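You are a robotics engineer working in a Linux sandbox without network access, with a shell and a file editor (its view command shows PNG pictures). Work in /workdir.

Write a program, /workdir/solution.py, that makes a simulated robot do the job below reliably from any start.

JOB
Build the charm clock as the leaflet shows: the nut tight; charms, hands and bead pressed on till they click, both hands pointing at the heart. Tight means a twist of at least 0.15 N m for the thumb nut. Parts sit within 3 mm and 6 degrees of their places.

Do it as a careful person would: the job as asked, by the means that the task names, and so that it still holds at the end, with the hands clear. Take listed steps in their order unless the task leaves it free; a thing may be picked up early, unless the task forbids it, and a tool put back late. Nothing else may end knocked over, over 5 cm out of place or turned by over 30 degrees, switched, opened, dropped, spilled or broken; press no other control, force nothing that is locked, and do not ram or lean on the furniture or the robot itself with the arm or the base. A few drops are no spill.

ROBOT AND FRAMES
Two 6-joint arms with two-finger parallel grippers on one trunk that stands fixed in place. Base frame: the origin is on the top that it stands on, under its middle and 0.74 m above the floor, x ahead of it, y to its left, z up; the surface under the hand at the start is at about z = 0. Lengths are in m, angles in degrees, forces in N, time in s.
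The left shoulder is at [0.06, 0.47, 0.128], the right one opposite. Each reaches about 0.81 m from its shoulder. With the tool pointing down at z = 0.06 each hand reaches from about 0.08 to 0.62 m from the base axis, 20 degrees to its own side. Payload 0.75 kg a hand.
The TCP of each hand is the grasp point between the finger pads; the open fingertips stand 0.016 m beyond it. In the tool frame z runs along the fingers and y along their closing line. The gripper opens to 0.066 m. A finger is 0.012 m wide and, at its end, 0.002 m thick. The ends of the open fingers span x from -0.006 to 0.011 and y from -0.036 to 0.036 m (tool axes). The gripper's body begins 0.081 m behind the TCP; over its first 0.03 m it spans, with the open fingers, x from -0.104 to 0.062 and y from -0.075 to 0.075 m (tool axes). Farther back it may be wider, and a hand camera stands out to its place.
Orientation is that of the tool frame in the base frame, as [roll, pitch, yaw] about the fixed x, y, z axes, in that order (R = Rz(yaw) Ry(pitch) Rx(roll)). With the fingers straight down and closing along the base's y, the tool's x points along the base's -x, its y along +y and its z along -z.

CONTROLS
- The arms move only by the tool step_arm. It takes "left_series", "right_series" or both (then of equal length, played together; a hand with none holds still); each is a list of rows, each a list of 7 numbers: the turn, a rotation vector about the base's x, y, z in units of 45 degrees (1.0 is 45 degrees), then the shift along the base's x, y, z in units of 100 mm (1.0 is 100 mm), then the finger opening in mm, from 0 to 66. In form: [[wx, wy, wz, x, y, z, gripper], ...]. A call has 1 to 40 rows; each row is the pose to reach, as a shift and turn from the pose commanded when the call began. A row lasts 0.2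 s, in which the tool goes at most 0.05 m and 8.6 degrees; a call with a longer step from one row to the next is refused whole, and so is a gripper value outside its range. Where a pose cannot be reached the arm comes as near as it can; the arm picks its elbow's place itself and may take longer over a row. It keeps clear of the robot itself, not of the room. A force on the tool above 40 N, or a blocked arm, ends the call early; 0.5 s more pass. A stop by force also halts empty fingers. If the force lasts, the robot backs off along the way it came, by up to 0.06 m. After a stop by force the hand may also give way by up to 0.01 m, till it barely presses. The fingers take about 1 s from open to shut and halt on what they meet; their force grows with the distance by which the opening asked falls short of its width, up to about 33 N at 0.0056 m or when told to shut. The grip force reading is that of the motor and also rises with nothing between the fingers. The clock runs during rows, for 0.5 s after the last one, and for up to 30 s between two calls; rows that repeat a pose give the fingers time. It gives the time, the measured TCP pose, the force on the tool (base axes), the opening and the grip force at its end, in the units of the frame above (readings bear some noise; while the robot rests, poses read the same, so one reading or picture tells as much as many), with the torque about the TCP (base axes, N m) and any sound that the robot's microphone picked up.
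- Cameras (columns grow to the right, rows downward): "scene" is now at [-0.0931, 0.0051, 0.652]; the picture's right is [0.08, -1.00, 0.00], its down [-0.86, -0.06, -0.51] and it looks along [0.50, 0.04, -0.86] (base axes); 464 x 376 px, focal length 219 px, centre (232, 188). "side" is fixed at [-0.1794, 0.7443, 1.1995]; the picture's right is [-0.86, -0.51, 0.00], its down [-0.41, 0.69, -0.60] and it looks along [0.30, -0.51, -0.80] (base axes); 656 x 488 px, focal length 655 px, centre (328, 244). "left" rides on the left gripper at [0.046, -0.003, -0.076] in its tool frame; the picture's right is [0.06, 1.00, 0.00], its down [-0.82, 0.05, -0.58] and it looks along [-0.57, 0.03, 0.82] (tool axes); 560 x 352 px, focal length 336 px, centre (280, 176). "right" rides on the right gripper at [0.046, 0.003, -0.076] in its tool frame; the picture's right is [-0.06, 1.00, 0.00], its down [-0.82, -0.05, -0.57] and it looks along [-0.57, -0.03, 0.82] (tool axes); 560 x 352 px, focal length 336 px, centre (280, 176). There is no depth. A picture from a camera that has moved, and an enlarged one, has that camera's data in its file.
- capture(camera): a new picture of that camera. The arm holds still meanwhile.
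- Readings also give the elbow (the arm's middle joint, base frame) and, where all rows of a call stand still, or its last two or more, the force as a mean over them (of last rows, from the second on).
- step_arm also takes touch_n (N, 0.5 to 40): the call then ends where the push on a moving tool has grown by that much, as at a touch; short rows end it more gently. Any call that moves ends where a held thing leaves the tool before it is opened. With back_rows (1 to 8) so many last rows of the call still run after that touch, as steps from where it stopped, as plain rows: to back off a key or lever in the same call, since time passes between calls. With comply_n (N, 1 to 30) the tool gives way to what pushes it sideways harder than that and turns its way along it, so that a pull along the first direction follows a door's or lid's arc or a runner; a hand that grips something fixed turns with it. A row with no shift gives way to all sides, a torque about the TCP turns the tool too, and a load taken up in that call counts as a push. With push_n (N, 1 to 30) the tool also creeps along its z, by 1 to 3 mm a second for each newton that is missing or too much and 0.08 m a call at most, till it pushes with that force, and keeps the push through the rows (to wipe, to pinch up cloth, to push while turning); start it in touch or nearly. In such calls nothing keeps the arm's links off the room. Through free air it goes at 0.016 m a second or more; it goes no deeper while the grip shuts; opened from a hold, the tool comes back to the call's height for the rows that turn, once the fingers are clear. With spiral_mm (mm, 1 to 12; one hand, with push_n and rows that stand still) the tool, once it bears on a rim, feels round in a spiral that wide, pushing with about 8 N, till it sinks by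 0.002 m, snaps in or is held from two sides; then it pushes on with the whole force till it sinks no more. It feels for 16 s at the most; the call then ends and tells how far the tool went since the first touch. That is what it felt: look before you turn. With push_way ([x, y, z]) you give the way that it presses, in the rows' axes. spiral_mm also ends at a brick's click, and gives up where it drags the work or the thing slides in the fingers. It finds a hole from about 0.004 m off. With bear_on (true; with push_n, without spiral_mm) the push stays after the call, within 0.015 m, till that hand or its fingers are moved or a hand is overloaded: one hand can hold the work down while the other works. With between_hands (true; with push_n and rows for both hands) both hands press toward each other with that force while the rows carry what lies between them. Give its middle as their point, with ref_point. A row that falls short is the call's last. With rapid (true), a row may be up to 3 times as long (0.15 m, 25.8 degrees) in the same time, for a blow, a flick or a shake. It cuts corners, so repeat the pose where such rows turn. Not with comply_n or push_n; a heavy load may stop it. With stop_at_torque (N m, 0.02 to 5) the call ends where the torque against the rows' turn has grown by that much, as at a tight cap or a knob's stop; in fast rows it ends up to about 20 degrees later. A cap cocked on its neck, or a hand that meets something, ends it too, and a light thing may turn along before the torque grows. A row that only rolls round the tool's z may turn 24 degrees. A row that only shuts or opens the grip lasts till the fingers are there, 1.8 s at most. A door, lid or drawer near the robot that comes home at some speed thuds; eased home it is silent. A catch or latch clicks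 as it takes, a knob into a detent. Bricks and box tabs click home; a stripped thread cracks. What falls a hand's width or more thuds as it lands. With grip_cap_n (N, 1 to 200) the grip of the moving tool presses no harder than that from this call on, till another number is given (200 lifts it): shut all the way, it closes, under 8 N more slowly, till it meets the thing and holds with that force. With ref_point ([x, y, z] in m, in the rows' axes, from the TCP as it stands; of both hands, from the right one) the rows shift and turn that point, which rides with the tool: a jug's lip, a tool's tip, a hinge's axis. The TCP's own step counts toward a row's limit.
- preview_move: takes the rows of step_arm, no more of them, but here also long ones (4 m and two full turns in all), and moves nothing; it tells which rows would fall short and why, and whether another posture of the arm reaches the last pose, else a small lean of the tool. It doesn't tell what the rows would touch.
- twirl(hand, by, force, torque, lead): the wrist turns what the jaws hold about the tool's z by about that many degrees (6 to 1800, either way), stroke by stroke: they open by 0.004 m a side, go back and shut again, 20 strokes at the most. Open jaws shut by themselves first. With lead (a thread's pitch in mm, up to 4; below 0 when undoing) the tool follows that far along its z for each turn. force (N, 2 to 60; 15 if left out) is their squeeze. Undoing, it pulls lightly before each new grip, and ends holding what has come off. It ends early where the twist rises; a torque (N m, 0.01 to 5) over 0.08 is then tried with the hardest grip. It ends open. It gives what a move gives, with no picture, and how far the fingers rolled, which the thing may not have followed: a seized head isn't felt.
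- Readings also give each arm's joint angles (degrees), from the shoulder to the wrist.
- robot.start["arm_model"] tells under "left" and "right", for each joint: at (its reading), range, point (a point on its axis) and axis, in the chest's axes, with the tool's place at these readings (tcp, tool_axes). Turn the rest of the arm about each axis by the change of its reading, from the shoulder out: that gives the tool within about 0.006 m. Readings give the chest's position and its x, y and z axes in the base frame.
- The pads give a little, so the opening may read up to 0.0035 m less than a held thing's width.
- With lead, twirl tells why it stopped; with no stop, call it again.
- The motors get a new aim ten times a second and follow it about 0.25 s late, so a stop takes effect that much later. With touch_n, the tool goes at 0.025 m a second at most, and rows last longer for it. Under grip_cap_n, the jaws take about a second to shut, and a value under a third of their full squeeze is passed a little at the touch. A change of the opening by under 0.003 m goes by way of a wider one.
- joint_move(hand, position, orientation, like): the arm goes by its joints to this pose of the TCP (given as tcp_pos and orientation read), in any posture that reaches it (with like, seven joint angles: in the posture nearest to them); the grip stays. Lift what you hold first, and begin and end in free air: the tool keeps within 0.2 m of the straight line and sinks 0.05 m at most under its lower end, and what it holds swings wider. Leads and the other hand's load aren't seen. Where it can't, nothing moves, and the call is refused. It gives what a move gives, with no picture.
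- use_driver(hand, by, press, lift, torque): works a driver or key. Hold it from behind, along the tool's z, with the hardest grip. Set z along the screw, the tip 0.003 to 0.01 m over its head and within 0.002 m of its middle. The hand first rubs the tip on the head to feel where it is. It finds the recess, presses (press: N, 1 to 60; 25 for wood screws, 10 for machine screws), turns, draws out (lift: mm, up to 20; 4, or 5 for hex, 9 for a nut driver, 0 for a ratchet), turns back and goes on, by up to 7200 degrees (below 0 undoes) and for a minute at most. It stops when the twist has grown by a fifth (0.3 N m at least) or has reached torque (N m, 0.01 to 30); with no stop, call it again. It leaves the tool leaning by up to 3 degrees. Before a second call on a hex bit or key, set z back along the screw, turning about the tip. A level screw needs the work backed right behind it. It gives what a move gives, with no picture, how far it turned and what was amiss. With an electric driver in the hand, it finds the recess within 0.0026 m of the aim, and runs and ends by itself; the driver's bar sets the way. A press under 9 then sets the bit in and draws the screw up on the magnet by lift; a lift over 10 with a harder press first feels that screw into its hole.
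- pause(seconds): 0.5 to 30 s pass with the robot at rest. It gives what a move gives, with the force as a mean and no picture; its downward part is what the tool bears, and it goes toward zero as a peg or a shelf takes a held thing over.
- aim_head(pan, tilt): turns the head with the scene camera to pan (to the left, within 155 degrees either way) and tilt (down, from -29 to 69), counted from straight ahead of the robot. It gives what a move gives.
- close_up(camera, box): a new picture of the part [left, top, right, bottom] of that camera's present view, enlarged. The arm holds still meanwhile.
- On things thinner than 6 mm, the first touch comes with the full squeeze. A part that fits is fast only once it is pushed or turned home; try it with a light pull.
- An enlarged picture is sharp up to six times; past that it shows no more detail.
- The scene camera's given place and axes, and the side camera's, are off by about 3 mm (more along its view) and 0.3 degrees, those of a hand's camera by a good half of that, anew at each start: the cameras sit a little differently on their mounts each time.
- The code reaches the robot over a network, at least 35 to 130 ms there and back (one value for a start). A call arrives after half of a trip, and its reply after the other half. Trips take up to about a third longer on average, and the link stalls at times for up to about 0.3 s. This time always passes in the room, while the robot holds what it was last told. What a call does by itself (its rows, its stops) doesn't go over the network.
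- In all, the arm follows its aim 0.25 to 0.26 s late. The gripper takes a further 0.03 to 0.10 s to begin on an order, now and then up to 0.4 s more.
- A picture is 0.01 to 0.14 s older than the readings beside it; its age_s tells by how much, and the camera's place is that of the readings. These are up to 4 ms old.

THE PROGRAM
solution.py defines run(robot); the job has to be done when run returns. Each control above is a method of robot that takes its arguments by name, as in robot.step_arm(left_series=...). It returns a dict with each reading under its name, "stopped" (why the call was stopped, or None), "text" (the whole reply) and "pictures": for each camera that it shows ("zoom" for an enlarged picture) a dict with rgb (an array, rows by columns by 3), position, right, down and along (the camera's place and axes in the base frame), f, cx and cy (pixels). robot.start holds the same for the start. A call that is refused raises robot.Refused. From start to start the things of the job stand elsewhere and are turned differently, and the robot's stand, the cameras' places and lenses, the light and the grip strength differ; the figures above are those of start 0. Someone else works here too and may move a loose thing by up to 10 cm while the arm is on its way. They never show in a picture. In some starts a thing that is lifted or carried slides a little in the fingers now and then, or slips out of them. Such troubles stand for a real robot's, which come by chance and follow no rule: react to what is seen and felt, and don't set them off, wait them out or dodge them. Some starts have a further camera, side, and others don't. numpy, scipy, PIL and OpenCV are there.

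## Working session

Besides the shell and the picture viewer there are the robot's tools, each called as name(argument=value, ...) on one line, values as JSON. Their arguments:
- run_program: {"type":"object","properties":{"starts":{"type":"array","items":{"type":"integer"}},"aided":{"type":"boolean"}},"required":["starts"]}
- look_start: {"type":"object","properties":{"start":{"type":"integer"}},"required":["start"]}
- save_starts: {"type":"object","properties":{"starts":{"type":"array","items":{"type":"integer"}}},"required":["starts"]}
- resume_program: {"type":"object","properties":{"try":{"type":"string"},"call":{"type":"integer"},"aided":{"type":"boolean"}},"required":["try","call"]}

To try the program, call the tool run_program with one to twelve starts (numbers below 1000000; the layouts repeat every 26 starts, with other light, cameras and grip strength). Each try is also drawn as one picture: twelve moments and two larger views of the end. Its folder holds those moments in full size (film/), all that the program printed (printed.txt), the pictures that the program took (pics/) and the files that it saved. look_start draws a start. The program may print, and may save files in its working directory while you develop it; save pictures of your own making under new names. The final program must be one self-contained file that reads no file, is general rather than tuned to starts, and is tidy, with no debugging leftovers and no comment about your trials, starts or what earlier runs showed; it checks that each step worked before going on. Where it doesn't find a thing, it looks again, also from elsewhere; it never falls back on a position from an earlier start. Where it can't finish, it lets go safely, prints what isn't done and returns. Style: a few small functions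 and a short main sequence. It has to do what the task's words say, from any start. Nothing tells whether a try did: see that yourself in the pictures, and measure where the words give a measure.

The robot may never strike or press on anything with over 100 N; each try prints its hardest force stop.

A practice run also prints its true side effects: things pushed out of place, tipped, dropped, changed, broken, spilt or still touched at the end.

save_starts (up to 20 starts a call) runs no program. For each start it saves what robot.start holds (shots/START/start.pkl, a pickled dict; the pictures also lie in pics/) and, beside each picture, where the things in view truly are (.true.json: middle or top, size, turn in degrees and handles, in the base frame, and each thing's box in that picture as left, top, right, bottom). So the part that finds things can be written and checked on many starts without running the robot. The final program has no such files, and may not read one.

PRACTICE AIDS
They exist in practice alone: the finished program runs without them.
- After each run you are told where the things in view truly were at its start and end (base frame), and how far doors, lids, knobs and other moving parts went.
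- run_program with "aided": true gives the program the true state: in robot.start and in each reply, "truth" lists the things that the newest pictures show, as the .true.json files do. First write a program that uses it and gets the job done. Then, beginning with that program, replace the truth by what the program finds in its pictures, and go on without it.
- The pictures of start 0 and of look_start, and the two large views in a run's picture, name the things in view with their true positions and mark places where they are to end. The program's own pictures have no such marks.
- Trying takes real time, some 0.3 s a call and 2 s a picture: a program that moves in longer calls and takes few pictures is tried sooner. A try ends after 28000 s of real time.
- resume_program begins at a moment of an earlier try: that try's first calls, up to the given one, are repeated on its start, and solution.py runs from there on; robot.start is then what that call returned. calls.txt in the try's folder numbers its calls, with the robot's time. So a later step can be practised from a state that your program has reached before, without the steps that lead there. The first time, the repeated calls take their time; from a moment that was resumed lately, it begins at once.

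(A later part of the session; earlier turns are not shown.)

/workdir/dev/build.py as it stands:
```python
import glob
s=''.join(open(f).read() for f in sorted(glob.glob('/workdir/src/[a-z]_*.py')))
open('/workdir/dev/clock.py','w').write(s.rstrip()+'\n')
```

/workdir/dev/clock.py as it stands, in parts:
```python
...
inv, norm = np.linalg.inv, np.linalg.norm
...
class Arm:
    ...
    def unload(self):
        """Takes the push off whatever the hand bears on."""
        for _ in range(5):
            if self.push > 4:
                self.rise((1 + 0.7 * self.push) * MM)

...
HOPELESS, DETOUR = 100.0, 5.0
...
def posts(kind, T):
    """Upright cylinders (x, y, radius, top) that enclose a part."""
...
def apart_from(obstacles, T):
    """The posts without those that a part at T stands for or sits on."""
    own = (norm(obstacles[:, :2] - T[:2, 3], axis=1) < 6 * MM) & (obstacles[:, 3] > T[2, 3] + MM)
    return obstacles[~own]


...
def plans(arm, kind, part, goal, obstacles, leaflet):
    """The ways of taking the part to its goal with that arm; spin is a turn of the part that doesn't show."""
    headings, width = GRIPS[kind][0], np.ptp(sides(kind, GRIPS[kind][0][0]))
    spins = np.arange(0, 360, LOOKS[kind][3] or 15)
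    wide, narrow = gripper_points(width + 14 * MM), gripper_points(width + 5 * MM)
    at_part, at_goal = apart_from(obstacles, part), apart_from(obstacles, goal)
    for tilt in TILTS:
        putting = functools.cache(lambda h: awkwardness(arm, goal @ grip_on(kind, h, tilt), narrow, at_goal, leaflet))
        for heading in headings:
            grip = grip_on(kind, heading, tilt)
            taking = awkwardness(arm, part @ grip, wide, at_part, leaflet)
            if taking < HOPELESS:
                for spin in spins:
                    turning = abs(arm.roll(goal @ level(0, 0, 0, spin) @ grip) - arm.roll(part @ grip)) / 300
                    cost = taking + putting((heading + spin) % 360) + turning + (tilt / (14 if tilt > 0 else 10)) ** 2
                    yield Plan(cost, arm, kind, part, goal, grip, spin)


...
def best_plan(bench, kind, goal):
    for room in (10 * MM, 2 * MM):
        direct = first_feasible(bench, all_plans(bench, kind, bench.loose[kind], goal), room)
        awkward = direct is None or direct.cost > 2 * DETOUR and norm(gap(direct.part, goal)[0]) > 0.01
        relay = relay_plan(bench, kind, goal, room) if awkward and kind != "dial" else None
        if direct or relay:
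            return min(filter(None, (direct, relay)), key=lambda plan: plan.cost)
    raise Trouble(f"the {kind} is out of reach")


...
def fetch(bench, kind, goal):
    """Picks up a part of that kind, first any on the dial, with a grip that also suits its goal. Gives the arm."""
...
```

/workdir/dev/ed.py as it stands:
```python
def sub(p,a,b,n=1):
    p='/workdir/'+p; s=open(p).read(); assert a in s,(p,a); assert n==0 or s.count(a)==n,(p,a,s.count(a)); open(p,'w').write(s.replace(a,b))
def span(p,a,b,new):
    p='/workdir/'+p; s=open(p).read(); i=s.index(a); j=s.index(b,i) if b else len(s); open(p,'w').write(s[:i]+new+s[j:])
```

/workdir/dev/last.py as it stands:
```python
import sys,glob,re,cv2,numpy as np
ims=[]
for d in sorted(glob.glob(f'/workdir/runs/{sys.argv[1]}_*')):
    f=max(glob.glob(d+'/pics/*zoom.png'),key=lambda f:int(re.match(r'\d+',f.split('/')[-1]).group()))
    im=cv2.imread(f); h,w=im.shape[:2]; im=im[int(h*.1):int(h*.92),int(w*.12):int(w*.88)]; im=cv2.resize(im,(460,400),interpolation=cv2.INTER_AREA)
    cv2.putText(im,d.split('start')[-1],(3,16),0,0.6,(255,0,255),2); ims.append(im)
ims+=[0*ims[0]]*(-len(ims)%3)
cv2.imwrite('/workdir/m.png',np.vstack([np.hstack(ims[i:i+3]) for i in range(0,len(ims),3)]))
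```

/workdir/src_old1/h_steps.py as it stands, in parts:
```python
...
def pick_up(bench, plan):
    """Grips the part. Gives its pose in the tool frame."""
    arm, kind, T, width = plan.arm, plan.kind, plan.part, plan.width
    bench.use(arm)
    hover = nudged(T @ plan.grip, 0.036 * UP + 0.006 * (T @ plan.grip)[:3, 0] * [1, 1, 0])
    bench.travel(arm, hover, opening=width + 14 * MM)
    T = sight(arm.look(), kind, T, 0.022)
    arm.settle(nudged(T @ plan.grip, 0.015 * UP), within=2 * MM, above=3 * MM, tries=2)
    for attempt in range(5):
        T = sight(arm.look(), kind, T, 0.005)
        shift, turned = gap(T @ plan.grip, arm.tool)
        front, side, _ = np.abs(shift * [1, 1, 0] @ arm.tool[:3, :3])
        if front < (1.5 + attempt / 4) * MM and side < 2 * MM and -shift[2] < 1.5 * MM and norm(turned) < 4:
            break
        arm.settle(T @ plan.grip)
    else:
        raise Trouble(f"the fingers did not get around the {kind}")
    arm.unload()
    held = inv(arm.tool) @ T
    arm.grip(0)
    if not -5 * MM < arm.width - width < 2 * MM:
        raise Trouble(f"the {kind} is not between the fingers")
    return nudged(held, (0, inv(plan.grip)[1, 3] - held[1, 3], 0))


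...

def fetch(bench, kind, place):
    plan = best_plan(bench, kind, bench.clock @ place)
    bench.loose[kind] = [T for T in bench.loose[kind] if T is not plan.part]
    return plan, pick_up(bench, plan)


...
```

```bash
cd /workdir; n=$(grep -n "STEP hour" runs/064_start1026/out.txt | head -1 | cut -d: -f1); sed -n "$((n-6)),$((n+40))p" runs/064_start1026/out.txt | cut -c1-200; sed -n 645,680p runs/064_start1026/calls.txt | cut -c1-250
```

```text
[609|564s]    l cmd[0.0 0.0 0.0]0° got[-0.2  0.2 -0.9] z49.3 F[-2.8  1.8  2.0] Tz-0.04 w34.6 
[609|564s]  release roll -5.1
[610|565s]    l cmd[ 0.0  0.0 40.0]0° got[-3.1  2.8 17.2] z66.5 F[ 0.7  0.1 -3.3] Tz0.02 w34.5 
[611|565s]  clock [322.6  26.8   1.3] y13.5 t0.0 d [ 0.3  0.2 -0.3] lean [3.3 0.4 0.0] share 0.93
[612|565s] AIMED blue flower 0.2 share 1.00 aim -0.2 true [-1]
[612|565s] DONE blue flower at 1
[612|565s] STEP hour hand real 1017s
[613|569s]    l cmd[-59.9 462.9 214.0]60° got[-54.9 457.4 231.9] z297.9 F[-0.1 -0.4 -2.5] Tz-0.02 w34.5 
[615|569s] find_clock [325.7  33.5   0.0] y10.4 t0.0 leaflet [520.0 -60.0   0.0] y2.0 t0.0
[624|569s] survey {'hour hand': [[194, 232]], 'minute hand': [[115, 316]], 'bead': [[346, -168]]}
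[628|569s] PICK hour hand left cost 11.6 at [194.4 232.5   0.0] y76.5 t0.0 heading -104 tilt 0 spin 0
[629|577s]    l cmd[-139.9 -229.1 -243.3]103° got[-141.3 -226.1 -233.3] z64.6 F[ 0.1 -1.5  2.1] Tz-0.01 w29.5 
[630|577s]  sight hour hand [191.6 227.3  -0.6] y80.5 t0.6 d [-2.8 -5.1 -0.6] share 0.52
[631|578s]    l cmd[ -2.6 -13.9 -24.9]4° got[ -5.1 -12.7 -24.6] z38.8 F[-0.2  1.0  1.5] Tz0.04 w29.5 
[632|579s]    l cmd[ 2.5 -1.2 -2.7]0° got[ 0.7 -0.3 -4.4] z34.4 F[-0.7  1.7  0.4] Tz0.04 w29.5 
[633|579s]  sight hour hand [190.5 227.7  -0.5] y80.6 t1.2 d [-1.1  0.4  0.1] share 1.00
[634|580s]    l cmd[  0.5  -0.4 -13.1]1° got[ 4.9 -3.1 -9.8] z23.6 F[ 0.5 -0.8  1.0] Tz0.00 w29.5 
[635|581s]    l cmd[-4.3  2.7 -4.2]0° got[-4.2  1.5 -3.8] z19.8 F[-0.3 -0.7  1.2] Tz-0.01 w29.5 
[636|582s]    l cmd[-0.1  1.2 -1.8]0° got[-0.9  1.7 -2.3] z17.5 F[ 0.6 -2.1  0.5] Tz0.01 w29.5 
[637|582s]  sight hour hand [190.3 227.9  -0.1] y80.8 t1.5 d [-0.2  0.1  0.4] share 0.95
[638|583s]    l cmd[0.0 0.0 0.0]0° got[-0.1  0.0  0.2] z17.1 F[ 0.1 -1.0  7.6] Tz-0.06 w15.0 
[638|583s] SET_DOWN hour hand [200.0 150.0   0.0] y0.0 t0.0
[639|587s]    l cmd[  8.5 -74.8  20.0]80° got[  8.7 -73.8  19.4] z36.5 F[ 0.5 -0.4  1.8] Tz-0.05 w15.0 
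[639|587s]  lower from [ -0.2  -1.0 -19.4] [-0.1 -0.2 -0.4]
[640|588s]    l cmd[-0.1 -0.6 -3.5]0° got[-0.1 -0.3 -3.3] z33.2 F[0.2 0.1 1.7] Tz-0.03 w15.0 
[641|589s]    l cmd[-0.1 -0.4 -3.5]0° got[ 0.4 -0.8 -3.1] z30.1 F[ 0.5 -0.3  1.0] Tz-0.03 w15.0 
[642|590s]    l cmd[-0.3  0.1 -3.5]0° got[ 0.0  0.2 -3.0] z27.1 F[ 0.1 -0.8  1.8] Tz0.02 w15.0 
[643|590s]    l cmd[-0.3 -0.0 -3.5]0° got[-1.0  0.3 -3.8] z23.3 F[ 0.6 -1.5  2.0] Tz0.00 w15.0 
[644|591s]    l cmd[ 0.3 -0.2 -3.5]0° got[ 0.0 -0.5 -3.4] z19.9 F[-0.1 -0.2  1.1] Tz-0.04 w15.0 
[645|592s]    l cmd[ 0.3  0.1 -3.5]0° got[ 0.4 -0.7 -2.2] z17.7 F[-0.1  0.5  7.4] Tz0.00 w15.1 
[645|592s]  lowered to [ 0.1  0.8 -0.6] [ 0.1 -0.2 -0.3] F7
[646|593s]    l cmd[0.0 0.0 3.0]0° got[0.0 0.1 0.0] z17.7 F[-0.7  0.7  5.1] Tz-0.04 w15.0 
[647|594s]    l cmd[0.0 0.0 0.0]0° got[-0.6 -0.6 -0.1] z17.6 F[-0.4  0.2  1.9] Tz0.01 w28.7 
[647|594s]  release roll -113.7
[648|595s]    l cmd[ 0.0  0.0 40.0]0° got[-3.5  5.4 30.7] z48.3 F[ 0.2  0.2 -2.6] Tz0.03 w29.1 
[652|595s] PICK hour hand left cost 11.4 at [199.8 149.1   0.0] y0.3 t0.0 heading -180 tilt 0 spin 0
[653|599s]    l cmd[ 9.9 -5.0  6.3]2° got[13.2 -9.3 18.0] z66.3 F[ 0.3 -0.4  1.1] Tz-0.01 w30.0 
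[654|599s]  sight hour hand [199.5 148.8  -1.6] y-0.2 t0.5 d [-0.4 -0.3 -1.6] share 0.71
[655|600s]    l cmd[ -9.5   4.1 -27.9]1° got[ -8.4   3.5 -27.5] z38.2 F[-0.2 -0.4  1.9] Tz0.03 w30.0 
[656|601s]    l cmd[-1.1  0.6 -3.1]0° got[-0.9  0.8 -2.9] z35.3 F[ 1.0 -0.8  1.2] Tz-0.01 w30.0 
[657|601s]  sight hour hand [199.3 149.7  -1.1] y-0.1 t1.1 d [-0.2  0.9  0.5] share 0.95
[658|601s]    l cmd[ -0.2   0.4 -14.7]0° got[  0.8  -0.3 -14.2] z20.3 F[ 0.4 -0.6  1.6] Tz0.00 w30.0 
[659|602s]    l cmd[-1.0  0.8 -2.9]0° got[-0.4  0.8 -3.2] z17.1 F[ 1.4 -0.4  3.2] Tz-0.03 w30.2 
[660|602s]  sight hour hand [199.3 149.6  -0.9] y-0.3 t1.3 d [-0.0 -0.1  0.2] share 0.86
[661|603s]    l cmd[0.0 0.0 0.0]0° got[0.7 0.9 0.7] z16.8 F[-0.7  2.1  8.9] Tz0.00 w14.9 
[661|603s] SET_DOWN hour hand [150.0  75.0   0.0] y0.0 t0.0
[662|606s]    l cmd[-49.5 -76.2  20.3]1° got[-51.2 -76.1  19.2] z36.0 F[-0.1 -1.0  2.3] Tz-0.03 w14.8 
645 591.8 s step_arm
646 592.6 s step_arm
647 593.5 s step_arm
648 594.7 s step_arm
649 594.9 s preview_move
650 595.0 s preview_move
651 597.0 s preview_move
652 597.1 s preview_move
653 598.6 s step_arm
654 598.7 s capture
655 599.8 s step_arm
656 600.6 s step_arm
657 600.6 s capture
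658 601.4 s step_arm
659 602.2 s step_arm
660 602.2 s capture
661 603.4 s step_arm
662 606.4 s step_arm
663 607.2 s step_arm
664 607.9 s step_arm
665 608.7 s step_arm
666 609.4 s step_arm
667 610.2 s step_arm
668 611.0 s step_arm
669 611.8 s step_arm
670 612.8 s step_arm
671 613.9 s step_arm
672 614.2 s preview_move
673 614.2 s preview_move
674 616.2 s preview_move
675 616.3 s preview_move
676 617.9 s step_arm
677 617.9 s capture
678 619.2 s step_arm
679 620.0 s step_arm
680 620.0 s capture
```

```bash
cd /workdir; grep -n "fetch(\|best_plan(" src/*.py dev/rig.py dev/t1*.py; sed -n '/^def seat_dial/,/^def start_nut/p' src/h_steps.py
```

```text
src/h_steps.py:194:def best_plan(bench, kind, goal):
src/h_steps.py:267:def fetch(bench, kind, goal):
src/h_steps.py:277:        plan = best_plan(bench, kind, goal)
src/h_steps.py:336:    arm = fetch(bench, "dial", seat)
src/h_steps.py:352:    tumbled, arm = "nut" in bench.tumbled, fetch(bench, "nut", bench.clock @ step.place)
src/h_steps.py:511:        return fetch(bench, step.kind, bench.clock @ step.place)
src/h_steps.py:518:    arm = take_up_again(bench, step) if step in bench.done else fetch(bench, step.kind, bench.clock @ step.place)
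src/i_main.py:69:        put_aside(bench, fetch(bench, "dial", bench.dial_origin))
def seat_dial(bench, step):
    bench.loose = {"dial": [bench.find_big("dial", 0.004)]}
    seat = bench.clock @ step.place
    if bench.dial_origin is None:
        bench.dial_origin = bench.loose["dial"][0]
    arm = fetch(bench, "dial", seat)
    lower_dial(bench, arm, step.place)
    arm.unload()
    nearest = bench.nearest_arm(seat)
    if nearest.distance(seat) > 0.56:
        toward = (nearest.shoulder - seat[:3, 3]) * [1, 1, 0] / nearest.distance(seat)
        arm.move(nudged(arm.tool, toward * min(nearest.distance(seat) - 0.55, 0.04)), step=0.008)
    arm.let_go()
    bench.park()
    dial = bench.find_big("dial", 0.024)
    bench.clock = level(*dial[:2, 3], 0, yaw_of(dial))
    if not pin_shows(bench, dial):
        raise Trouble("the notch missed the pin")


def start_nut(bench, step):
```

```bash
cd /workdir; python3 - <<'E'
import sys; sys.path.insert(0,'dev')
from ed import sub
H='src/h_steps.py'
sub(H,'''def best_plan(bench, kind, goal):
    for room''','''def best_plan(bench, kind, goal, choosy):
    """The best way to goal. It leads by a free spot if it must; if choosy, also where the direct way is awkward."""
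    for room''')
sub(H,'''        awkward = direct is None or direct.cost > 2 * DETOUR''','''        awkward = direct is None or choosy and direct.cost > 2 * DETOUR''')
sub(H,'''def fetch(bench, kind, goal):
    """Picks up a part of that kind, first any on the dial, with a grip that also suits its goal. Gives the arm."""''','''def fetch(bench, kind, place):
    """Picks up such a part, first any on the dial, with a grip that suits that place on the clock. Gives the arm."""''')
sub(H,'''    for _ in range(5):
        plan = best_plan(bench, kind, goal)
''','''    for attempt in range(5):
        goal = bench.clock @ place
        plan = best_plan(bench, kind, goal, choosy=attempt < 2)
''')
sub(H,'''fetch(bench, "dial", seat)''','''fetch(bench, "dial", step.place)''')
sub(H,'''fetch(bench, "nut", bench.clock @ step.place)''','''fetch(bench, "nut", step.place)''')
sub(H,'''        return fetch(bench, step.kind, bench.clock @ step.place)''','''        return fetch(bench, step.kind, step.place)''')
sub(H,'''else fetch(bench, step.kind, bench.clock @ step.place)''','''else fetch(bench, step.kind, step.place)''')
sub('src/i_main.py','''fetch(bench, "dial", bench.dial_origin)''','''fetch(bench, "dial", inv(bench.clock) @ bench.dial_origin)''')
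sub('src/f_planning.py','''    at_part, at_goal = apart_from(obstacles, part), apart_from(obstacles, goal)''','''    at_part, at_goal = apart_from(np.vstack([obstacles, posts(kind, part)]), part), apart_from(obstacles, goal)''')
E
python3 dev/build.py && python3 dev/lint.py; cp dev/clock.py solution.py; cp dev/clock.py solution_065.py; rm -rf src_bak065; cp -r src src_bak065
```

```text
0 long lines []
triple blanks 0
```

run_program(starts=[1038,1039,1040,1041,1042,1043,1044,1045,1046,1047,1048,1049])

```text
start 1038: the program ran to its end; ended at 673 s after 684 calls; force stops 0; side effects: none; picture: runs/065_start1038/film.png
truly, at the start (base frame, m): clock case middle [0.31, 0.071, 0.037], turned 88.0 degrees; clock dial middle [0.325, 0.422, 0.018], turned -59.0 degrees; flower charm middle [0.133, -0.073, 0.006], turned 54.0 degrees; star charm middle [0.071, -0.064, 0.006], turned -14.0 degrees; flower charm middle [0.189, -0.229, 0.006], turned 7.0 degrees; heart charm middle [0.211, -0.41, 0.006], turned -16.0 degrees; flower charm middle [0.246, -0.112, 0.006], turned -78.0 degrees; flower charm middle [0.355, -0.216, 0.006], turned -30.0 degrees; star charm middle [0.412, -0.156, 0.006], turned -1.0 degrees; flower charm middle [0.32, -0.285, 0.006], turned 162.0 degrees; flower charm middle [0.271, -0.172, 0.006], turned 172.0 degrees; star charm middle [0.239, -0.237, 0.006], turned 179.0 degrees; flower charm middle [0.457, -0.276, 0.006], turned -175.0 degrees; flower charm middle [0.33, -0.394, 0.006], turned 157.0 degrees; hour hand middle [0.108, 0.184, 0.005], turned -4.0 degrees; minute hand middle [0.191, 0.364, 0.004], turned 1.0 degrees
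truly, at the end (base frame, m): clock case middle [0.302, 0.083, 0.037], turned 94.0 degrees; clock dial middle [0.301, 0.083, 0.032], turned 93.0 degrees; thumb nut middle [0.302, 0.083, 0.044], turned -59.0 degrees; flower charm middle [0.235, 0.117, 0.036], turned 93.0 degrees; star charm middle [0.298, 0.157, 0.036], turned 22.0 degrees; flower charm middle [0.364, 0.124, 0.036], turned 23.0 degrees; heart charm middle [0.227, 0.079, 0.036], turned 93.0 degrees; flower charm middle [0.261, 0.145, 0.036], turned 21.0 degrees; flower charm middle [0.269, 0.017, 0.036], turned 22.0 degrees; star charm middle [0.376, 0.088, 0.036], turned 22.0 degrees; flower charm middle [0.341, 0.021, 0.036], turned 165.0 degrees; flower charm middle [0.334, 0.148, 0.036], turned -122.0 degrees; star charm middle [0.304, 0.009, 0.036], turned 166.0 degrees; flower charm middle [0.367, 0.049, 0.036], turned -122.0 degrees; flower charm middle [0.238, 0.042, 0.036], turned 165.0 degrees; hour hand middle [0.283, 0.081, 0.055], turned 94.0 degrees
star at 9: the star is not where it was
The clock is built.

start 1039: the program ran to its end; ended at 732 s after 808 calls; force stops 0; side effects: none; picture: runs/065_start1039/film.png
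truly, at the start (base frame, m): clock case middle [0.34, -0.023, 0.037], turned -83.0 degrees; clock dial middle [0.211, 0.275, 0.013], turned -172.0 degrees; thumb nut middle [0.34, 0.121, 0.005], turned 110.0 degrees; flower charm middle [0.183, -0.129, 0.006], turned 24.0 degrees; star charm middle [0.276, -0.193, 0.006], turned 130.0 degrees; flower charm middle [0.166, -0.329, 0.006], turned -60.0 degrees; heart charm middle [0.331, -0.416, 0.006], turned -152.0 degrees; flower charm middle [0.333, -0.168, 0.006], turned -73.0 degrees; flower charm middle [0.279, -0.25, 0.006], turned -11.0 degrees; star charm middle [0.37, -0.312, 0.006], turned -13.0 degrees; flower charm middle [0.252, -0.309, 0.006], turned 56.0 degrees; flower charm middle [0.351, -0.219, 0.006], turned -14.0 degrees; star charm middle [0.436, -0.238, 0.006], turned -22.0 degrees; flower charm middle [0.32, -0.337, 0.006], turned -102.0 degrees; flower charm middle [0.476, -0.431, 0.006], turned -138.0 degrees; minute hand middle [0.321, 0.292, 0.004], turned 0.0 degrees
truly, at the end (base frame, m): clock case middle [0.332, -0.033, 0.037], turned -79.0 degrees; clock dial middle [0.332, -0.032, 0.032], turned -80.0 degrees; thumb nut middle [0.332, -0.033, 0.044], turned 84.0 degrees; flower charm middle [0.358, 0.038, 0.036], turned 65.0 degrees; star charm middle [0.343, -0.104, 0.036], turned 138.0 degrees; flower charm middle [0.285, 0.024, 0.036], turned -80.0 degrees; heart charm middle [0.405, -0.02, 0.036], turned -79.0 degrees; flower charm middle [0.388, 0.016, 0.036], turned 137.0 degrees; flower charm middle [0.307, -0.102, 0.036], turned -8.0 degrees; star charm middle [0.321, 0.04, 0.036], turned -7.0 degrees; flower charm middle [0.38, -0.088, 0.036], turned 64.0 degrees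; flower charm middle [0.263, -0.007, 0.036], turned -8.0 degrees; star charm middle [0.26, -0.045, 0.036], turned -7.0 degrees; flower charm middle [0.402, -0.059, 0.036], turned -80.0 degrees; flower charm middle [0.275, -0.08, 0.036], turned -80.0 degrees; hour hand middle [0.351, -0.03, 0.055], turned -80.0 degrees
star at 6: the star at 6 popped off again
blue flower at 10: the blue flower at 10 popped off again
minute hand: the minute hand is not where it was
The clock is built.

start 1040: the program ran to its end; ended at 602 s after 663 calls; force stops 0; side effects: none; picture: runs/065_start1040/film.png
truly, at the start (base frame, m): clock case middle [0.332, 0.007, 0.037], turned -88.0 degrees; clock dial middle [0.426, 0.399, 0.008], turned 109.0 degrees; thumb nut middle [0.11, 0.134, 0.005], turned 129.0 degrees; flower charm middle [0.274, -0.132, 0.006], turned -31.0 degrees; star charm middle [0.235, -0.249, 0.006], turned 113.0 degrees; flower charm middle [0.163, -0.308, 0.006], turned -154.0 degrees; heart charm middle [0.281, -0.312, 0.006], turned -57.0 degrees; flower charm middle [0.284, -0.19, 0.006], turned -45.0 degrees; flower charm middle [0.288, -0.255, 0.006], turned -20.0 degrees; star charm middle [0.364, -0.326, 0.006], turned 6.0 degrees; flower charm middle [0.29, -0.405, 0.006], turned 88.0 degrees; flower charm middle [0.344, -0.188, 0.006], turned -57.0 degrees; star charm middle [0.449, -0.269, 0.006], turned -176.0 degrees; flower charm middle [0.461, -0.342, 0.006], turned -176.0 degrees; flower charm middle [0.525, -0.309, 0.006], turned 111.0 degrees; hour hand middle [0.168, 0.091, 0.005], turned 10.0 degrees
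truly, at the end (base frame, m): clock case middle [0.325, 0.007, 0.037], turned -80.0 degrees; clock dial middle [0.324, 0.006, 0.032], turned -79.0 degrees; thumb nut middle [0.325, 0.007, 0.044], turned 137.0 degrees; flower charm middle [0.255, 0.03, 0.036], turned -6.0 degrees; star charm middle [0.25, -0.007, 0.036], turned 137.0 degrees; flower charm middle [0.372, -0.05, 0.036], turned -150.0 degrees; heart charm middle [0.397, 0.021, 0.036], turned -79.0 degrees; flower charm middle [0.276, 0.062, 0.036], turned -7.0 degrees; flower charm middle [0.395, -0.018, 0.036], turned -7.0 degrees; star charm middle [0.31, 0.08, 0.036], turned 66.0 degrees; flower charm middle [0.267, -0.042, 0.036], turned 138.0 degrees; flower charm middle [0.349, 0.076, 0.036], turned -6.0 degrees; star charm middle [0.337, -0.067, 0.036], turned -151.0 degrees; flower charm middle [0.299, -0.064, 0.036], turned -151.0 degrees; flower charm middle [0.379, 0.056, 0.036], turned 138.0 degrees; hour hand middle [0.343, 0.01, 0.055], turned -80.0 degrees
blue flower at 4: the blue flower is not where it was
The clock is built.

start 1041: the program ran to its end; ended at 653 s after 782 calls; force stops 0; side effects: none; picture: runs/065_start1041/film.png
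truly, at the start (base frame, m): clock case middle [0.281, 0.035, 0.037], turned -165.0 degrees; clock dial middle [0.271, 0.45, 0.016], turned 83.0 degrees; thumb nut middle [0.43, 0.196, 0.005], turned -86.0 degrees; flower charm middle [0.111, -0.054, 0.006], turned -2.0 degrees; star charm middle [0.025, -0.099, 0.006], turned 94.0 degrees; flower charm middle [0.102, -0.197, 0.006], turned 143.0 degrees; heart charm middle [0.038, -0.345, 0.006], turned -75.0 degrees; flower charm middle [0.14, -0.131, 0.006], turned -173.0 degrees; flower charm middle [0.223, -0.24, 0.006], turned -90.0 degrees; star charm middle [0.376, -0.193, 0.006], turned -11.0 degrees; flower charm middle [0.208, -0.368, 0.006], turned -98.0 degrees; flower charm middle [0.26, -0.142, 0.006], turned 0.0 degrees; star charm middle [0.284, -0.189, 0.006], turned 6.0 degrees; flower charm middle [0.281, -0.262, 0.006], turned -6.0 degrees; flower charm middle [0.374, -0.313, 0.006], turned -98.0 degrees; hour hand middle [0.15, 0.278, 0.005], turned -19.0 degrees
truly, at the end (base frame, m): clock case middle [0.273, 0.044, 0.037], turned -166.0 degrees; clock dial middle [0.273, 0.044, 0.032], turned -167.0 degrees; thumb nut middle [0.273, 0.044, 0.044], turned -130.0 degrees; flower charm middle [0.252, -0.027, 0.036], turned -23.0 degrees; star charm middle [0.201, 0.028, 0.036], turned 50.0 degrees; flower charm middle [0.218, -0.006, 0.036], turned 121.0 degrees; heart charm middle [0.29, -0.028, 0.036], turned -167.0 degrees; flower charm middle [0.221, 0.098, 0.036], turned -166.0 degrees; flower charm middle [0.202, 0.064, 0.036], turned -94.0 degrees; star charm middle [0.346, 0.061, 0.036], turned -23.0 degrees; flower charm middle [0.323, -0.01, 0.036], turned -93.0 degrees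; flower charm middle [0.294, 0.116, 0.036], turned 50.0 degrees; star charm middle [0.256, 0.117, 0.036], turned 51.0 degrees; flower charm middle [0.344, 0.023, 0.036], turned -20.0 degrees; flower charm middle [0.326, 0.094, 0.036], turned -93.0 degrees; hour hand middle [0.277, 0.025, 0.055], turned -166.0 degrees
The clock is built.

start 1042: the program ran to its end; ended at 674 s after 750 calls; force stops 0; side effects: none; picture: runs/065_start1042/film.png
truly, at the start (base frame, m): clock case middle [0.343, -0.039, 0.037], turned -89.0 degrees; clock dial middle [0.265, 0.302, 0.016], turned 103.0 degrees; thumb nut middle [0.244, -0.267, 0.005], turned 166.0 degrees; flower charm middle [0.059, -0.177, 0.006], turned 87.0 degrees; star charm middle [0.108, -0.229, 0.006], turned 79.0 degrees; flower charm middle [0.062, -0.339, 0.006], turned 81.0 degrees; heart charm middle [0.337, -0.509, 0.006], turned -179.0 degrees; flower charm middle [0.291, -0.218, 0.006], turned -70.0 degrees; flower charm middle [0.308, -0.314, 0.006], turned -21.0 degrees; star charm middle [0.232, -0.33, 0.006], turned -67.0 degrees; flower charm middle [0.195, -0.414, 0.006], turned -62.0 degrees; flower charm middle [0.38, -0.219, 0.006], turned 20.0 degrees; star charm middle [0.222, -0.184, 0.006], turned 118.0 degrees; flower charm middle [0.383, -0.381, 0.006], turned -141.0 degrees; flower charm middle [0.38, -0.463, 0.006], turned -85.0 degrees; hour hand middle [0.172, 0.075, 0.005], turned 16.0 degrees
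truly, at the end (base frame, m): clock case middle [0.338, -0.046, 0.037], turned -91.0 degrees; clock dial middle [0.338, -0.045, 0.032], turned -91.0 degrees; thumb nut middle [0.338, -0.046, 0.044], turned 142.0 degrees; flower charm middle [0.402, -0.083, 0.036], turned 53.0 degrees; star charm middle [0.337, -0.118, 0.036], turned 52.0 degrees; flower charm middle [0.402, -0.009, 0.036], turned 124.0 degrees; heart charm middle [0.412, -0.047, 0.036], turned -91.0 degrees; flower charm middle [0.273, -0.082, 0.036], turned -91.0 degrees; flower charm middle [0.377, 0.018, 0.036], turned -19.0 degrees; star charm middle [0.341, 0.028, 0.036], turned -19.0 degrees; flower charm middle [0.302, 0.02, 0.036], turned 125.0 degrees; flower charm middle [0.275, -0.006, 0.036], turned 53.0 degrees; star charm middle [0.263, -0.042, 0.036], turned 125.0 degrees; flower charm middle [0.299, -0.109, 0.036], turned -91.0 degrees; flower charm middle [0.374, -0.111, 0.036], turned -18.0 degrees; hour hand middle [0.357, -0.046, 0.055], turned -91.0 degrees
bead: the bead is not where it was
The clock is built.

start 1043: the program ran to its end; ended at 716 s after 778 calls; force stops 0; side effects: none; picture: runs/065_start1043/film.png
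truly, at the start (base frame, m): clock case middle [0.205, -0.023, 0.037], turned -88.0 degrees; clock dial middle [0.343, 0.289, 0.02], turned 6.0 degrees; thumb nut middle [0.111, 0.172, 0.005], turned -151.0 degrees; flower charm middle [0.178, -0.199, 0.006], turned -17.0 degrees; star charm middle [0.18, -0.258, 0.006], turned -157.0 degrees; flower charm middle [0.099, -0.242, 0.006], turned 112.0 degrees; heart charm middle [0.171, -0.396, 0.006], turned 118.0 degrees; flower charm middle [0.254, -0.183, 0.006], turned 55.0 degrees; flower charm middle [0.261, -0.25, 0.006], turned -23.0 degrees; star charm middle [0.235, -0.31, 0.006], turned 84.0 degrees; flower charm middle [0.254, -0.368, 0.006], turned -180.0 degrees; flower charm middle [0.398, -0.172, 0.006], turned 125.0 degrees; star charm middle [0.316, -0.25, 0.006], turned 166.0 degrees; flower charm middle [0.396, -0.307, 0.006], turned -155.0 degrees; flower charm middle [0.298, -0.331, 0.006], turned -85.0 degrees; hour hand middle [0.17, 0.193, 0.005], turned -8.0 degrees
truly, at the end (base frame, m): clock case middle [0.196, -0.031, 0.037], turned -87.0 degrees; clock dial middle [0.196, -0.03, 0.032], turned -88.0 degrees; thumb nut middle [0.196, -0.031, 0.044], turned -160.0 degrees; flower charm middle [0.163, -0.096, 0.036], turned -16.0 degrees; star charm middle [0.198, -0.105, 0.036], turned -160.0 degrees; flower charm middle [0.133, -0.069, 0.036], turned 129.0 degrees; heart charm middle [0.27, -0.027, 0.036], turned -86.0 degrees; flower charm middle [0.236, -0.092, 0.036], turned 56.0 degrees; flower charm middle [0.262, -0.065, 0.036], turned -15.0 degrees; star charm middle [0.192, 0.045, 0.036], turned 129.0 degrees; flower charm middle [0.257, 0.009, 0.036], turned -160.0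 degrees; flower charm middle [0.13, 0.005, 0.036], turned 129.0 degrees; star charm middle [0.121, -0.034, 0.036], turned -160.0 degrees; flower charm middle [0.23, 0.034, 0.036], turned -87.0 degrees; flower charm middle [0.157, 0.032, 0.036], turned -15.0 degrees; hour hand middle [0.215, -0.03, 0.055], turned -88.0 degrees
dial: the dial is not where it was
bead: the bead did not click
bead: the bead slipped out
The clock is built.

start 1044: the program ran to its end; ended at 657 s after 656 calls; force stops 0; side effects: none; picture: runs/065_start1044/film.png
truly, at the start (base frame, m): clock case middle [0.336, 0.018, 0.037], turned -86.0 degrees; clock dial middle [0.49, 0.285, 0.024], turned 132.0 degrees; thumb nut middle [0.254, 0.157, 0.005], turned 71.0 degrees; flower charm middle [0.12, -0.207, 0.006], turned -135.0 degrees; star charm middle [0.253, -0.252, 0.006], turned 109.0 degrees; flower charm middle [0.179, -0.219, 0.006], turned 24.0 degrees; heart charm middle [0.282, -0.337, 0.006], turned 82.0 degrees; flower charm middle [0.425, -0.235, 0.006], turned -71.0 degrees; flower charm middle [0.215, -0.132, 0.006], turned -53.0 degrees; star charm middle [0.42, -0.363, 0.006], turned -65.0 degrees; flower charm middle [0.314, -0.415, 0.006], turned 157.0 degrees; flower charm middle [0.494, -0.158, 0.006], turned 8.0 degrees; star charm middle [0.303, -0.159, 0.006], turned 2.0 degrees; flower charm middle [0.363, -0.255, 0.006], turned 46.0 degrees; flower charm middle [0.482, -0.379, 0.006], turned 34.0 degrees; hour hand middle [0.273, 0.223, 0.005], turned 32.0 degrees
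truly, at the end (base frame, m): clock case middle [0.331, 0.025, 0.037], turned -76.0 degrees; clock dial middle [0.33, 0.025, 0.032], turned -75.0 degrees; thumb nut middle [0.331, 0.025, 0.044], turned 65.0 degrees; flower charm middle [0.31, -0.047, 0.036], turned -147.0 degrees; star charm middle [0.258, 0.007, 0.036], turned 141.0 degrees; flower charm middle [0.384, 0.077, 0.036], turned -2.0 degrees; heart charm middle [0.402, 0.044, 0.036], turned -75.0 degrees; flower charm middle [0.279, 0.078, 0.036], turned -3.0 degrees; flower charm middle [0.259, 0.044, 0.036], turned -75.0 degrees; star charm middle [0.313, 0.097, 0.036], turned -3.0 degrees; flower charm middle [0.277, -0.027, 0.036], turned -147.0 degrees; flower charm middle [0.35, 0.097, 0.036], turned 70.0 degrees; star charm middle [0.351, -0.046, 0.036], turned -4.0 degrees; flower charm middle [0.402, 0.007, 0.036], turned 70.0 degrees; flower charm middle [0.383, -0.026, 0.036], turned 69.0 degrees; hour hand middle [0.349, 0.03, 0.055], turned -75.0 degrees
star at 6: the star is not where it was
The clock is built.

start 1045: the program ran to its end; ended at 678 s after 797 calls; force stops 0; side effects: none; picture: runs/065_start1045/film.png
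truly, at the start (base frame, m): clock case middle [0.339, -0.013, 0.037], turned -91.0 degrees; clock dial middle [0.291, 0.347, 0.017], turned 84.0 degrees; thumb nut middle [0.177, 0.126, 0.005], turned -35.0 degrees; flower charm middle [0.27, -0.159, 0.006], turned -154.0 degrees; star charm middle [0.113, -0.16, 0.006], turned 12.0 degrees; flower charm middle [0.209, -0.247, 0.006], turned -119.0 degrees; heart charm middle [0.174, -0.427, 0.006], turned -174.0 degrees; flower charm middle [0.362, -0.192, 0.006], turned -136.0 degrees; flower charm middle [0.279, -0.262, 0.006], turned -65.0 degrees; star charm middle [0.331, -0.35, 0.006], turned -29.0 degrees; flower charm middle [0.276, -0.382, 0.006], turned 45.0 degrees; flower charm middle [0.436, -0.2, 0.006], turned 99.0 degrees; star charm middle [0.432, -0.259, 0.006], turned 168.0 degrees; flower charm middle [0.389, -0.338, 0.006], turned 51.0 degrees; flower charm middle [0.326, -0.46, 0.006], turned 131.0 degrees; hour hand middle [0.225, 0.252, 0.005], turned -30.0 degrees
truly, at the end (base frame, m): clock case middle [0.333, -0.023, 0.037], turned -81.0 degrees; clock dial middle [0.334, -0.022, 0.032], turned -82.0 degrees; thumb nut middle [0.333, -0.023, 0.044], turned -23.0 degrees; flower charm middle [0.401, -0.051, 0.036], turned -155.0 degrees; star charm middle [0.325, 0.051, 0.036], turned -10.0 degrees; flower charm middle [0.289, 0.036, 0.036], turned -81.0 degrees; heart charm middle [0.407, -0.013, 0.036], turned -82.0 degrees; flower charm middle [0.392, 0.023, 0.036], turned -155.0 degrees; flower charm middle [0.266, 0.006, 0.036], turned -10.0 degrees; star charm middle [0.345, -0.096, 0.036], turned -10.0 degrees; flower charm middle [0.379, -0.08, 0.036], turned 62.0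 degrees; flower charm middle [0.305, -0.09, 0.036], turned 133.0 degrees; star charm middle [0.259, -0.032, 0.036], turned -155.0 degrees; flower charm middle [0.362, 0.047, 0.036], turned 61.0 degrees; flower charm middle [0.274, -0.068, 0.036], turned -154.0 degrees; hour hand middle [0.352, -0.021, 0.055], turned -83.0 degrees
star at 3: the star is not where it was
pink flower at 5: the pink flower at 5 popped off again
The clock is built.

start 1046: the program ran to its end; ended at 624 s after 734 calls; force stops 0; side effects: none; picture: runs/065_start1046/film.png
truly, at the start (base frame, m): clock case middle [0.343, -0.015, 0.037], turned -95.0 degrees; clock dial middle [0.435, 0.365, 0.02], turned 63.0 degrees; thumb nut middle [0.489, 0.101, 0.005], turned 152.0 degrees; flower charm middle [0.213, -0.274, 0.006], turned -39.0 degrees; star charm middle [0.124, -0.175, 0.006], turned -39.0 degrees; flower charm middle [0.152, -0.278, 0.006], turned 111.0 degrees; heart charm middle [0.188, -0.484, 0.006], turned -64.0 degrees; flower charm middle [0.267, -0.217, 0.006], turned 168.0 degrees; flower charm middle [0.36, -0.218, 0.006], turned 36.0 degrees; star charm middle [0.288, -0.283, 0.006], turned 23.0 degrees; flower charm middle [0.221, -0.412, 0.006], turned -148.0 degrees; flower charm middle [0.455, -0.229, 0.006], turned 112.0 degrees; star charm middle [0.35, -0.304, 0.006], turned -180.0 degrees; flower charm middle [0.339, -0.389, 0.006], turned -95.0 degrees; flower charm middle [0.404, -0.368, 0.006], turned -61.0 degrees; hour hand middle [0.194, 0.191, 0.005], turned 31.0 degrees
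truly, at the end (base frame, m): clock case middle [0.339, -0.023, 0.037], turned -86.0 degrees; clock dial middle [0.34, -0.022, 0.032], turned -86.0 degrees; thumb nut middle [0.339, -0.023, 0.044], turned 118.0 degrees; flower charm middle [0.274, 0.009, 0.036], turned -13.0 degrees; star charm middle [0.335, 0.05, 0.036], turned -87.0 degrees; flower charm middle [0.401, 0.02, 0.036], turned 132.0 degrees; heart charm middle [0.414, -0.017, 0.036], turned -85.0 degrees; flower charm middle [0.297, 0.038, 0.036], turned -158.0 degrees; flower charm middle [0.309, -0.088, 0.036], turned 58.0 degrees; star charm middle [0.267, -0.027, 0.036], turned 58.0 degrees; flower charm middle [0.279, -0.065, 0.036], turned -85.0 degrees; flower charm middle [0.406, -0.054, 0.036], turned 130.0 degrees; star charm middle [0.344, -0.097, 0.036], turned -157.0 degrees; flower charm middle [0.372, 0.043, 0.036], turned -85.0 degrees; flower charm middle [0.383, -0.084, 0.036], turned -13.0 degrees; hour hand middle [0.358, -0.022, 0.055], turned -86.0 degrees
The clock is built.

start 1047: the program ran to its end; ended at 661 s after 754 calls; force stops 0; side effects: none; picture: runs/065_start1047/film.png
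truly, at the start (base frame, m): clock case middle [0.272, 0.102, 0.037], turned 120.0 degrees; clock dial middle [0.376, 0.402, 0.016], turned -70.0 degrees; thumb nut middle [0.458, 0.007, 0.005], turned 42.0 degrees; flower charm middle [0.191, -0.081, 0.006], turned 64.0 degrees; star charm middle [0.208, -0.249, 0.006], turned 72.0 degrees; flower charm middle [0.271, -0.162, 0.006], turned 163.0 degrees; heart charm middle [0.308, -0.391, 0.006], turned -135.0 degrees; flower charm middle [0.331, -0.101, 0.006], turned -64.0 degrees; flower charm middle [0.368, -0.158, 0.006], turned 1.0 degrees; star charm middle [0.345, -0.252, 0.006], turned 40.0 degrees; flower charm middle [0.367, -0.35, 0.006], turned 70.0 degrees; flower charm middle [0.416, -0.07, 0.006], turned 120.0 degrees; star charm middle [0.465, -0.18, 0.006], turned 176.0 degrees; flower charm middle [0.413, -0.161, 0.006], turned -177.0 degrees; flower charm middle [0.317, -0.302, 0.006], turned -88.0 degrees; hour hand middle [0.184, 0.32, 0.005], turned -13.0 degrees
truly, at the end (base frame, m): clock case middle [0.262, 0.116, 0.037], turned 114.0 degrees; clock dial middle [0.262, 0.117, 0.032], turned 114.0 degrees; thumb nut middle [0.262, 0.116, 0.044], turned 4.0 degrees; flower charm middle [0.189, 0.125, 0.036], turned 42.0 degrees; star charm middle [0.292, 0.051, 0.036], turned 115.0 degrees; flower charm middle [0.305, 0.177, 0.036], turned -174.0 degrees; heart charm middle [0.195, 0.087, 0.036], turned 113.0 degrees; flower charm middle [0.202, 0.16, 0.036], turned -101.0 degrees; flower charm middle [0.336, 0.11, 0.036], turned 43.0 degrees; star charm middle [0.331, 0.148, 0.036], turned 43.0 degrees; flower charm middle [0.322, 0.074, 0.036], turned 114.0 degrees; flower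 charm middle [0.269, 0.191, 0.036], turned -175.0 degrees; star charm middle [0.232, 0.183, 0.036], turned -102.0 degrees; flower charm middle [0.254, 0.043, 0.036], turned -174.0 degrees; flower charm middle [0.219, 0.057, 0.036], turned -30.0 degrees; hour hand middle [0.245, 0.108, 0.055], turned 114.0 degrees
blue flower at 1: the blue flower at 1 popped off again
pink flower at 5: the pink flower at 5 popped off again
The clock is built.

start 1048: the program ran to its end; ended at 645 s after 718 calls; force stops 0; side effects: none; picture: runs/065_start1048/film.png
truly, at the start (base frame, m): clock case middle [0.437, 0.002, 0.037], turned 5.0 degrees; clock dial middle [0.218, 0.298, 0.013], turned 74.0 degrees; thumb nut middle [0.199, 0.062, 0.005], turned -160.0 degrees; flower charm middle [0.245, -0.024, 0.006], turned 64.0 degrees; star charm middle [0.202, -0.201, 0.006], turned -127.0 degrees; flower charm middle [0.286, -0.367, 0.006], turned -139.0 degrees; heart charm middle [0.19, -0.425, 0.006], turned -133.0 degrees; flower charm middle [0.279, -0.155, 0.006], turned 90.0 degrees; flower charm middle [0.368, -0.147, 0.006], turned -13.0 degrees; star charm middle [0.292, -0.272, 0.006], turned 24.0 degrees; flower charm middle [0.387, -0.387, 0.006], turned -96.0 degrees; flower charm middle [0.31, -0.206, 0.006], turned -109.0 degrees; star charm middle [0.504, -0.171, 0.006], turned 151.0 degrees; flower charm middle [0.416, -0.281, 0.006], turned -164.0 degrees; flower charm middle [0.351, -0.264, 0.006], turned 0.0 degrees; minute hand middle [0.317, 0.229, 0.004], turned -10.0 degrees
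truly, at the end (base frame, m): clock case middle [0.408, 0.036, 0.037], turned 10.0 degrees; clock dial middle [0.407, 0.037, 0.032], turned 11.0 degrees; thumb nut middle [0.408, 0.036, 0.044], turned -145.0 degrees; flower charm middle [0.432, 0.107, 0.036], turned 82.0 degrees; star charm middle [0.42, -0.037, 0.036], turned -135.0 degrees; flower charm middle [0.359, 0.092, 0.036], turned -132.0 degrees; heart charm middle [0.394, 0.109, 0.036], turned 10.0 degrees; flower charm middle [0.463, 0.085, 0.036], turned 155.0 degrees; flower charm middle [0.383, -0.033, 0.036], turned 11.0 degrees; star charm middle [0.336, 0.023, 0.036], turned 10.0 degrees; flower charm middle [0.351, -0.012, 0.036], turned -62.0 degrees; flower charm middle [0.337, 0.061, 0.036], turned -133.0 degrees; star charm middle [0.479, 0.049, 0.036], turned -132.0 degrees; flower charm middle [0.476, 0.011, 0.036], turned -133.0 degrees; flower charm middle [0.456, -0.019, 0.036], turned 11.0 degrees; hour hand middle [0.404, 0.055, 0.055], turned 11.0 degrees
The clock is built.

start 1049: the program ran to its end; ended at 649 s after 707 calls; force stops 0; side effects: none; picture: runs/065_start1049/film.png
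truly, at the start (base frame, m): clock case middle [0.342, -0.05, 0.037], turned -93.0 degrees; clock dial middle [0.379, 0.29, 0.014], turned 19.0 degrees; thumb nut middle [0.512, 0.085, 0.005], turned -152.0 degrees; flower charm middle [0.164, -0.123, 0.006], turned 92.0 degrees; star charm middle [0.223, -0.195, 0.006], turned -120.0 degrees; flower charm middle [0.146, -0.236, 0.006], turned -169.0 degrees; heart charm middle [0.198, -0.442, 0.006], turned -4.0 degrees; flower charm middle [0.406, -0.224, 0.006], turned -56.0 degrees; flower charm middle [0.334, -0.22, 0.006], turned -29.0 degrees; star charm middle [0.321, -0.323, 0.006], turned 121.0 degrees; flower charm middle [0.394, -0.369, 0.006], turned 85.0 degrees; flower charm middle [0.484, -0.196, 0.006], turned 146.0 degrees; star charm middle [0.508, -0.285, 0.006], turned 131.0 degrees; flower charm middle [0.417, -0.292, 0.006], turned -61.0 degrees; flower charm middle [0.477, -0.384, 0.006], turned 145.0 degrees; hour hand middle [0.223, 0.161, 0.005], turned -23.0 degrees
truly, at the end (base frame, m): clock case middle [0.338, -0.063, 0.037], turned -83.0 degrees; clock dial middle [0.338, -0.063, 0.032], turned -83.0 degrees; thumb nut middle [0.338, -0.063, 0.044], turned -168.0 degrees; flower charm middle [0.406, -0.091, 0.036], turned 60.0 degrees; star charm middle [0.265, -0.073, 0.036], turned -83.0 degrees; flower charm middle [0.397, -0.019, 0.036], turned -155.0 degrees; heart charm middle [0.412, -0.054, 0.036], turned -83.0 degrees; flower charm middle [0.295, -0.003, 0.036], turned -12.0 degrees; flower charm middle [0.31, -0.131, 0.036], turned -12.0 degrees; star charm middle [0.346, -0.135, 0.036], turned 132.0 degrees; flower charm middle [0.382, -0.122, 0.036], turned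 133.0 degrees; flower charm middle [0.367, 0.005, 0.036], turned -156.0 degrees; star charm middle [0.328, 0.01, 0.036], turned -156.0 degrees; flower charm middle [0.271, -0.033, 0.036], turned -12.0 degrees; flower charm middle [0.278, -0.107, 0.036], turned -155.0 degrees; hour hand middle [0.357, -0.061, 0.055], turned -84.0 degrees
dial: the dial is not where it was
dial: the dial is not where it was
The clock is built.
```

```bash
cd /workdir; python3 dev/last.py 065; python3 dev/measure.py 065
```

```text
start1038 dial 0.95 | minute yaw   0.5 (cover 0.21) | bead dz  1.5 mm (0.97)
start1039 dial 0.96 | minute yaw  -0.1 (cover 0.23) | bead dz  1.2 mm (0.99)
start1040 dial 0.96 | minute yaw  -0.0 (cover 0.23) | bead dz  2.0 mm (0.98)
start1041 dial 0.97 | minute yaw   0.5 (cover 0.24) | bead dz  1.2 mm (0.97)
start1042 dial 0.98 | minute yaw   0.1 (cover 0.23) | bead dz  0.6 mm (1.00)
start1043 dial 0.95 | minute yaw  -1.1 (cover 0.23) | bead dz  1.4 mm (0.99)
start1044 dial 0.95 | minute yaw  -0.7 (cover 0.23) | bead dz  1.2 mm (1.00)
start1045 dial 0.96 | minute yaw  -1.3 (cover 0.23) | bead dz  0.5 mm (0.98)
start1046 dial 0.95 | minute yaw  -1.4 (cover 0.23) | bead dz -0.1 mm (0.98)
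start1047 dial 0.97 | minute yaw   1.0 (cover 0.22) | bead dz  1.0 mm (0.97)
start1048 dial 0.96 | minute yaw  -0.5 (cover 0.26) | bead dz  1.4 mm (0.96)
start1049 dial 0.96 | minute yaw  -1.2 (cover 0.23) | bead dz  1.0 mm (0.96)
```

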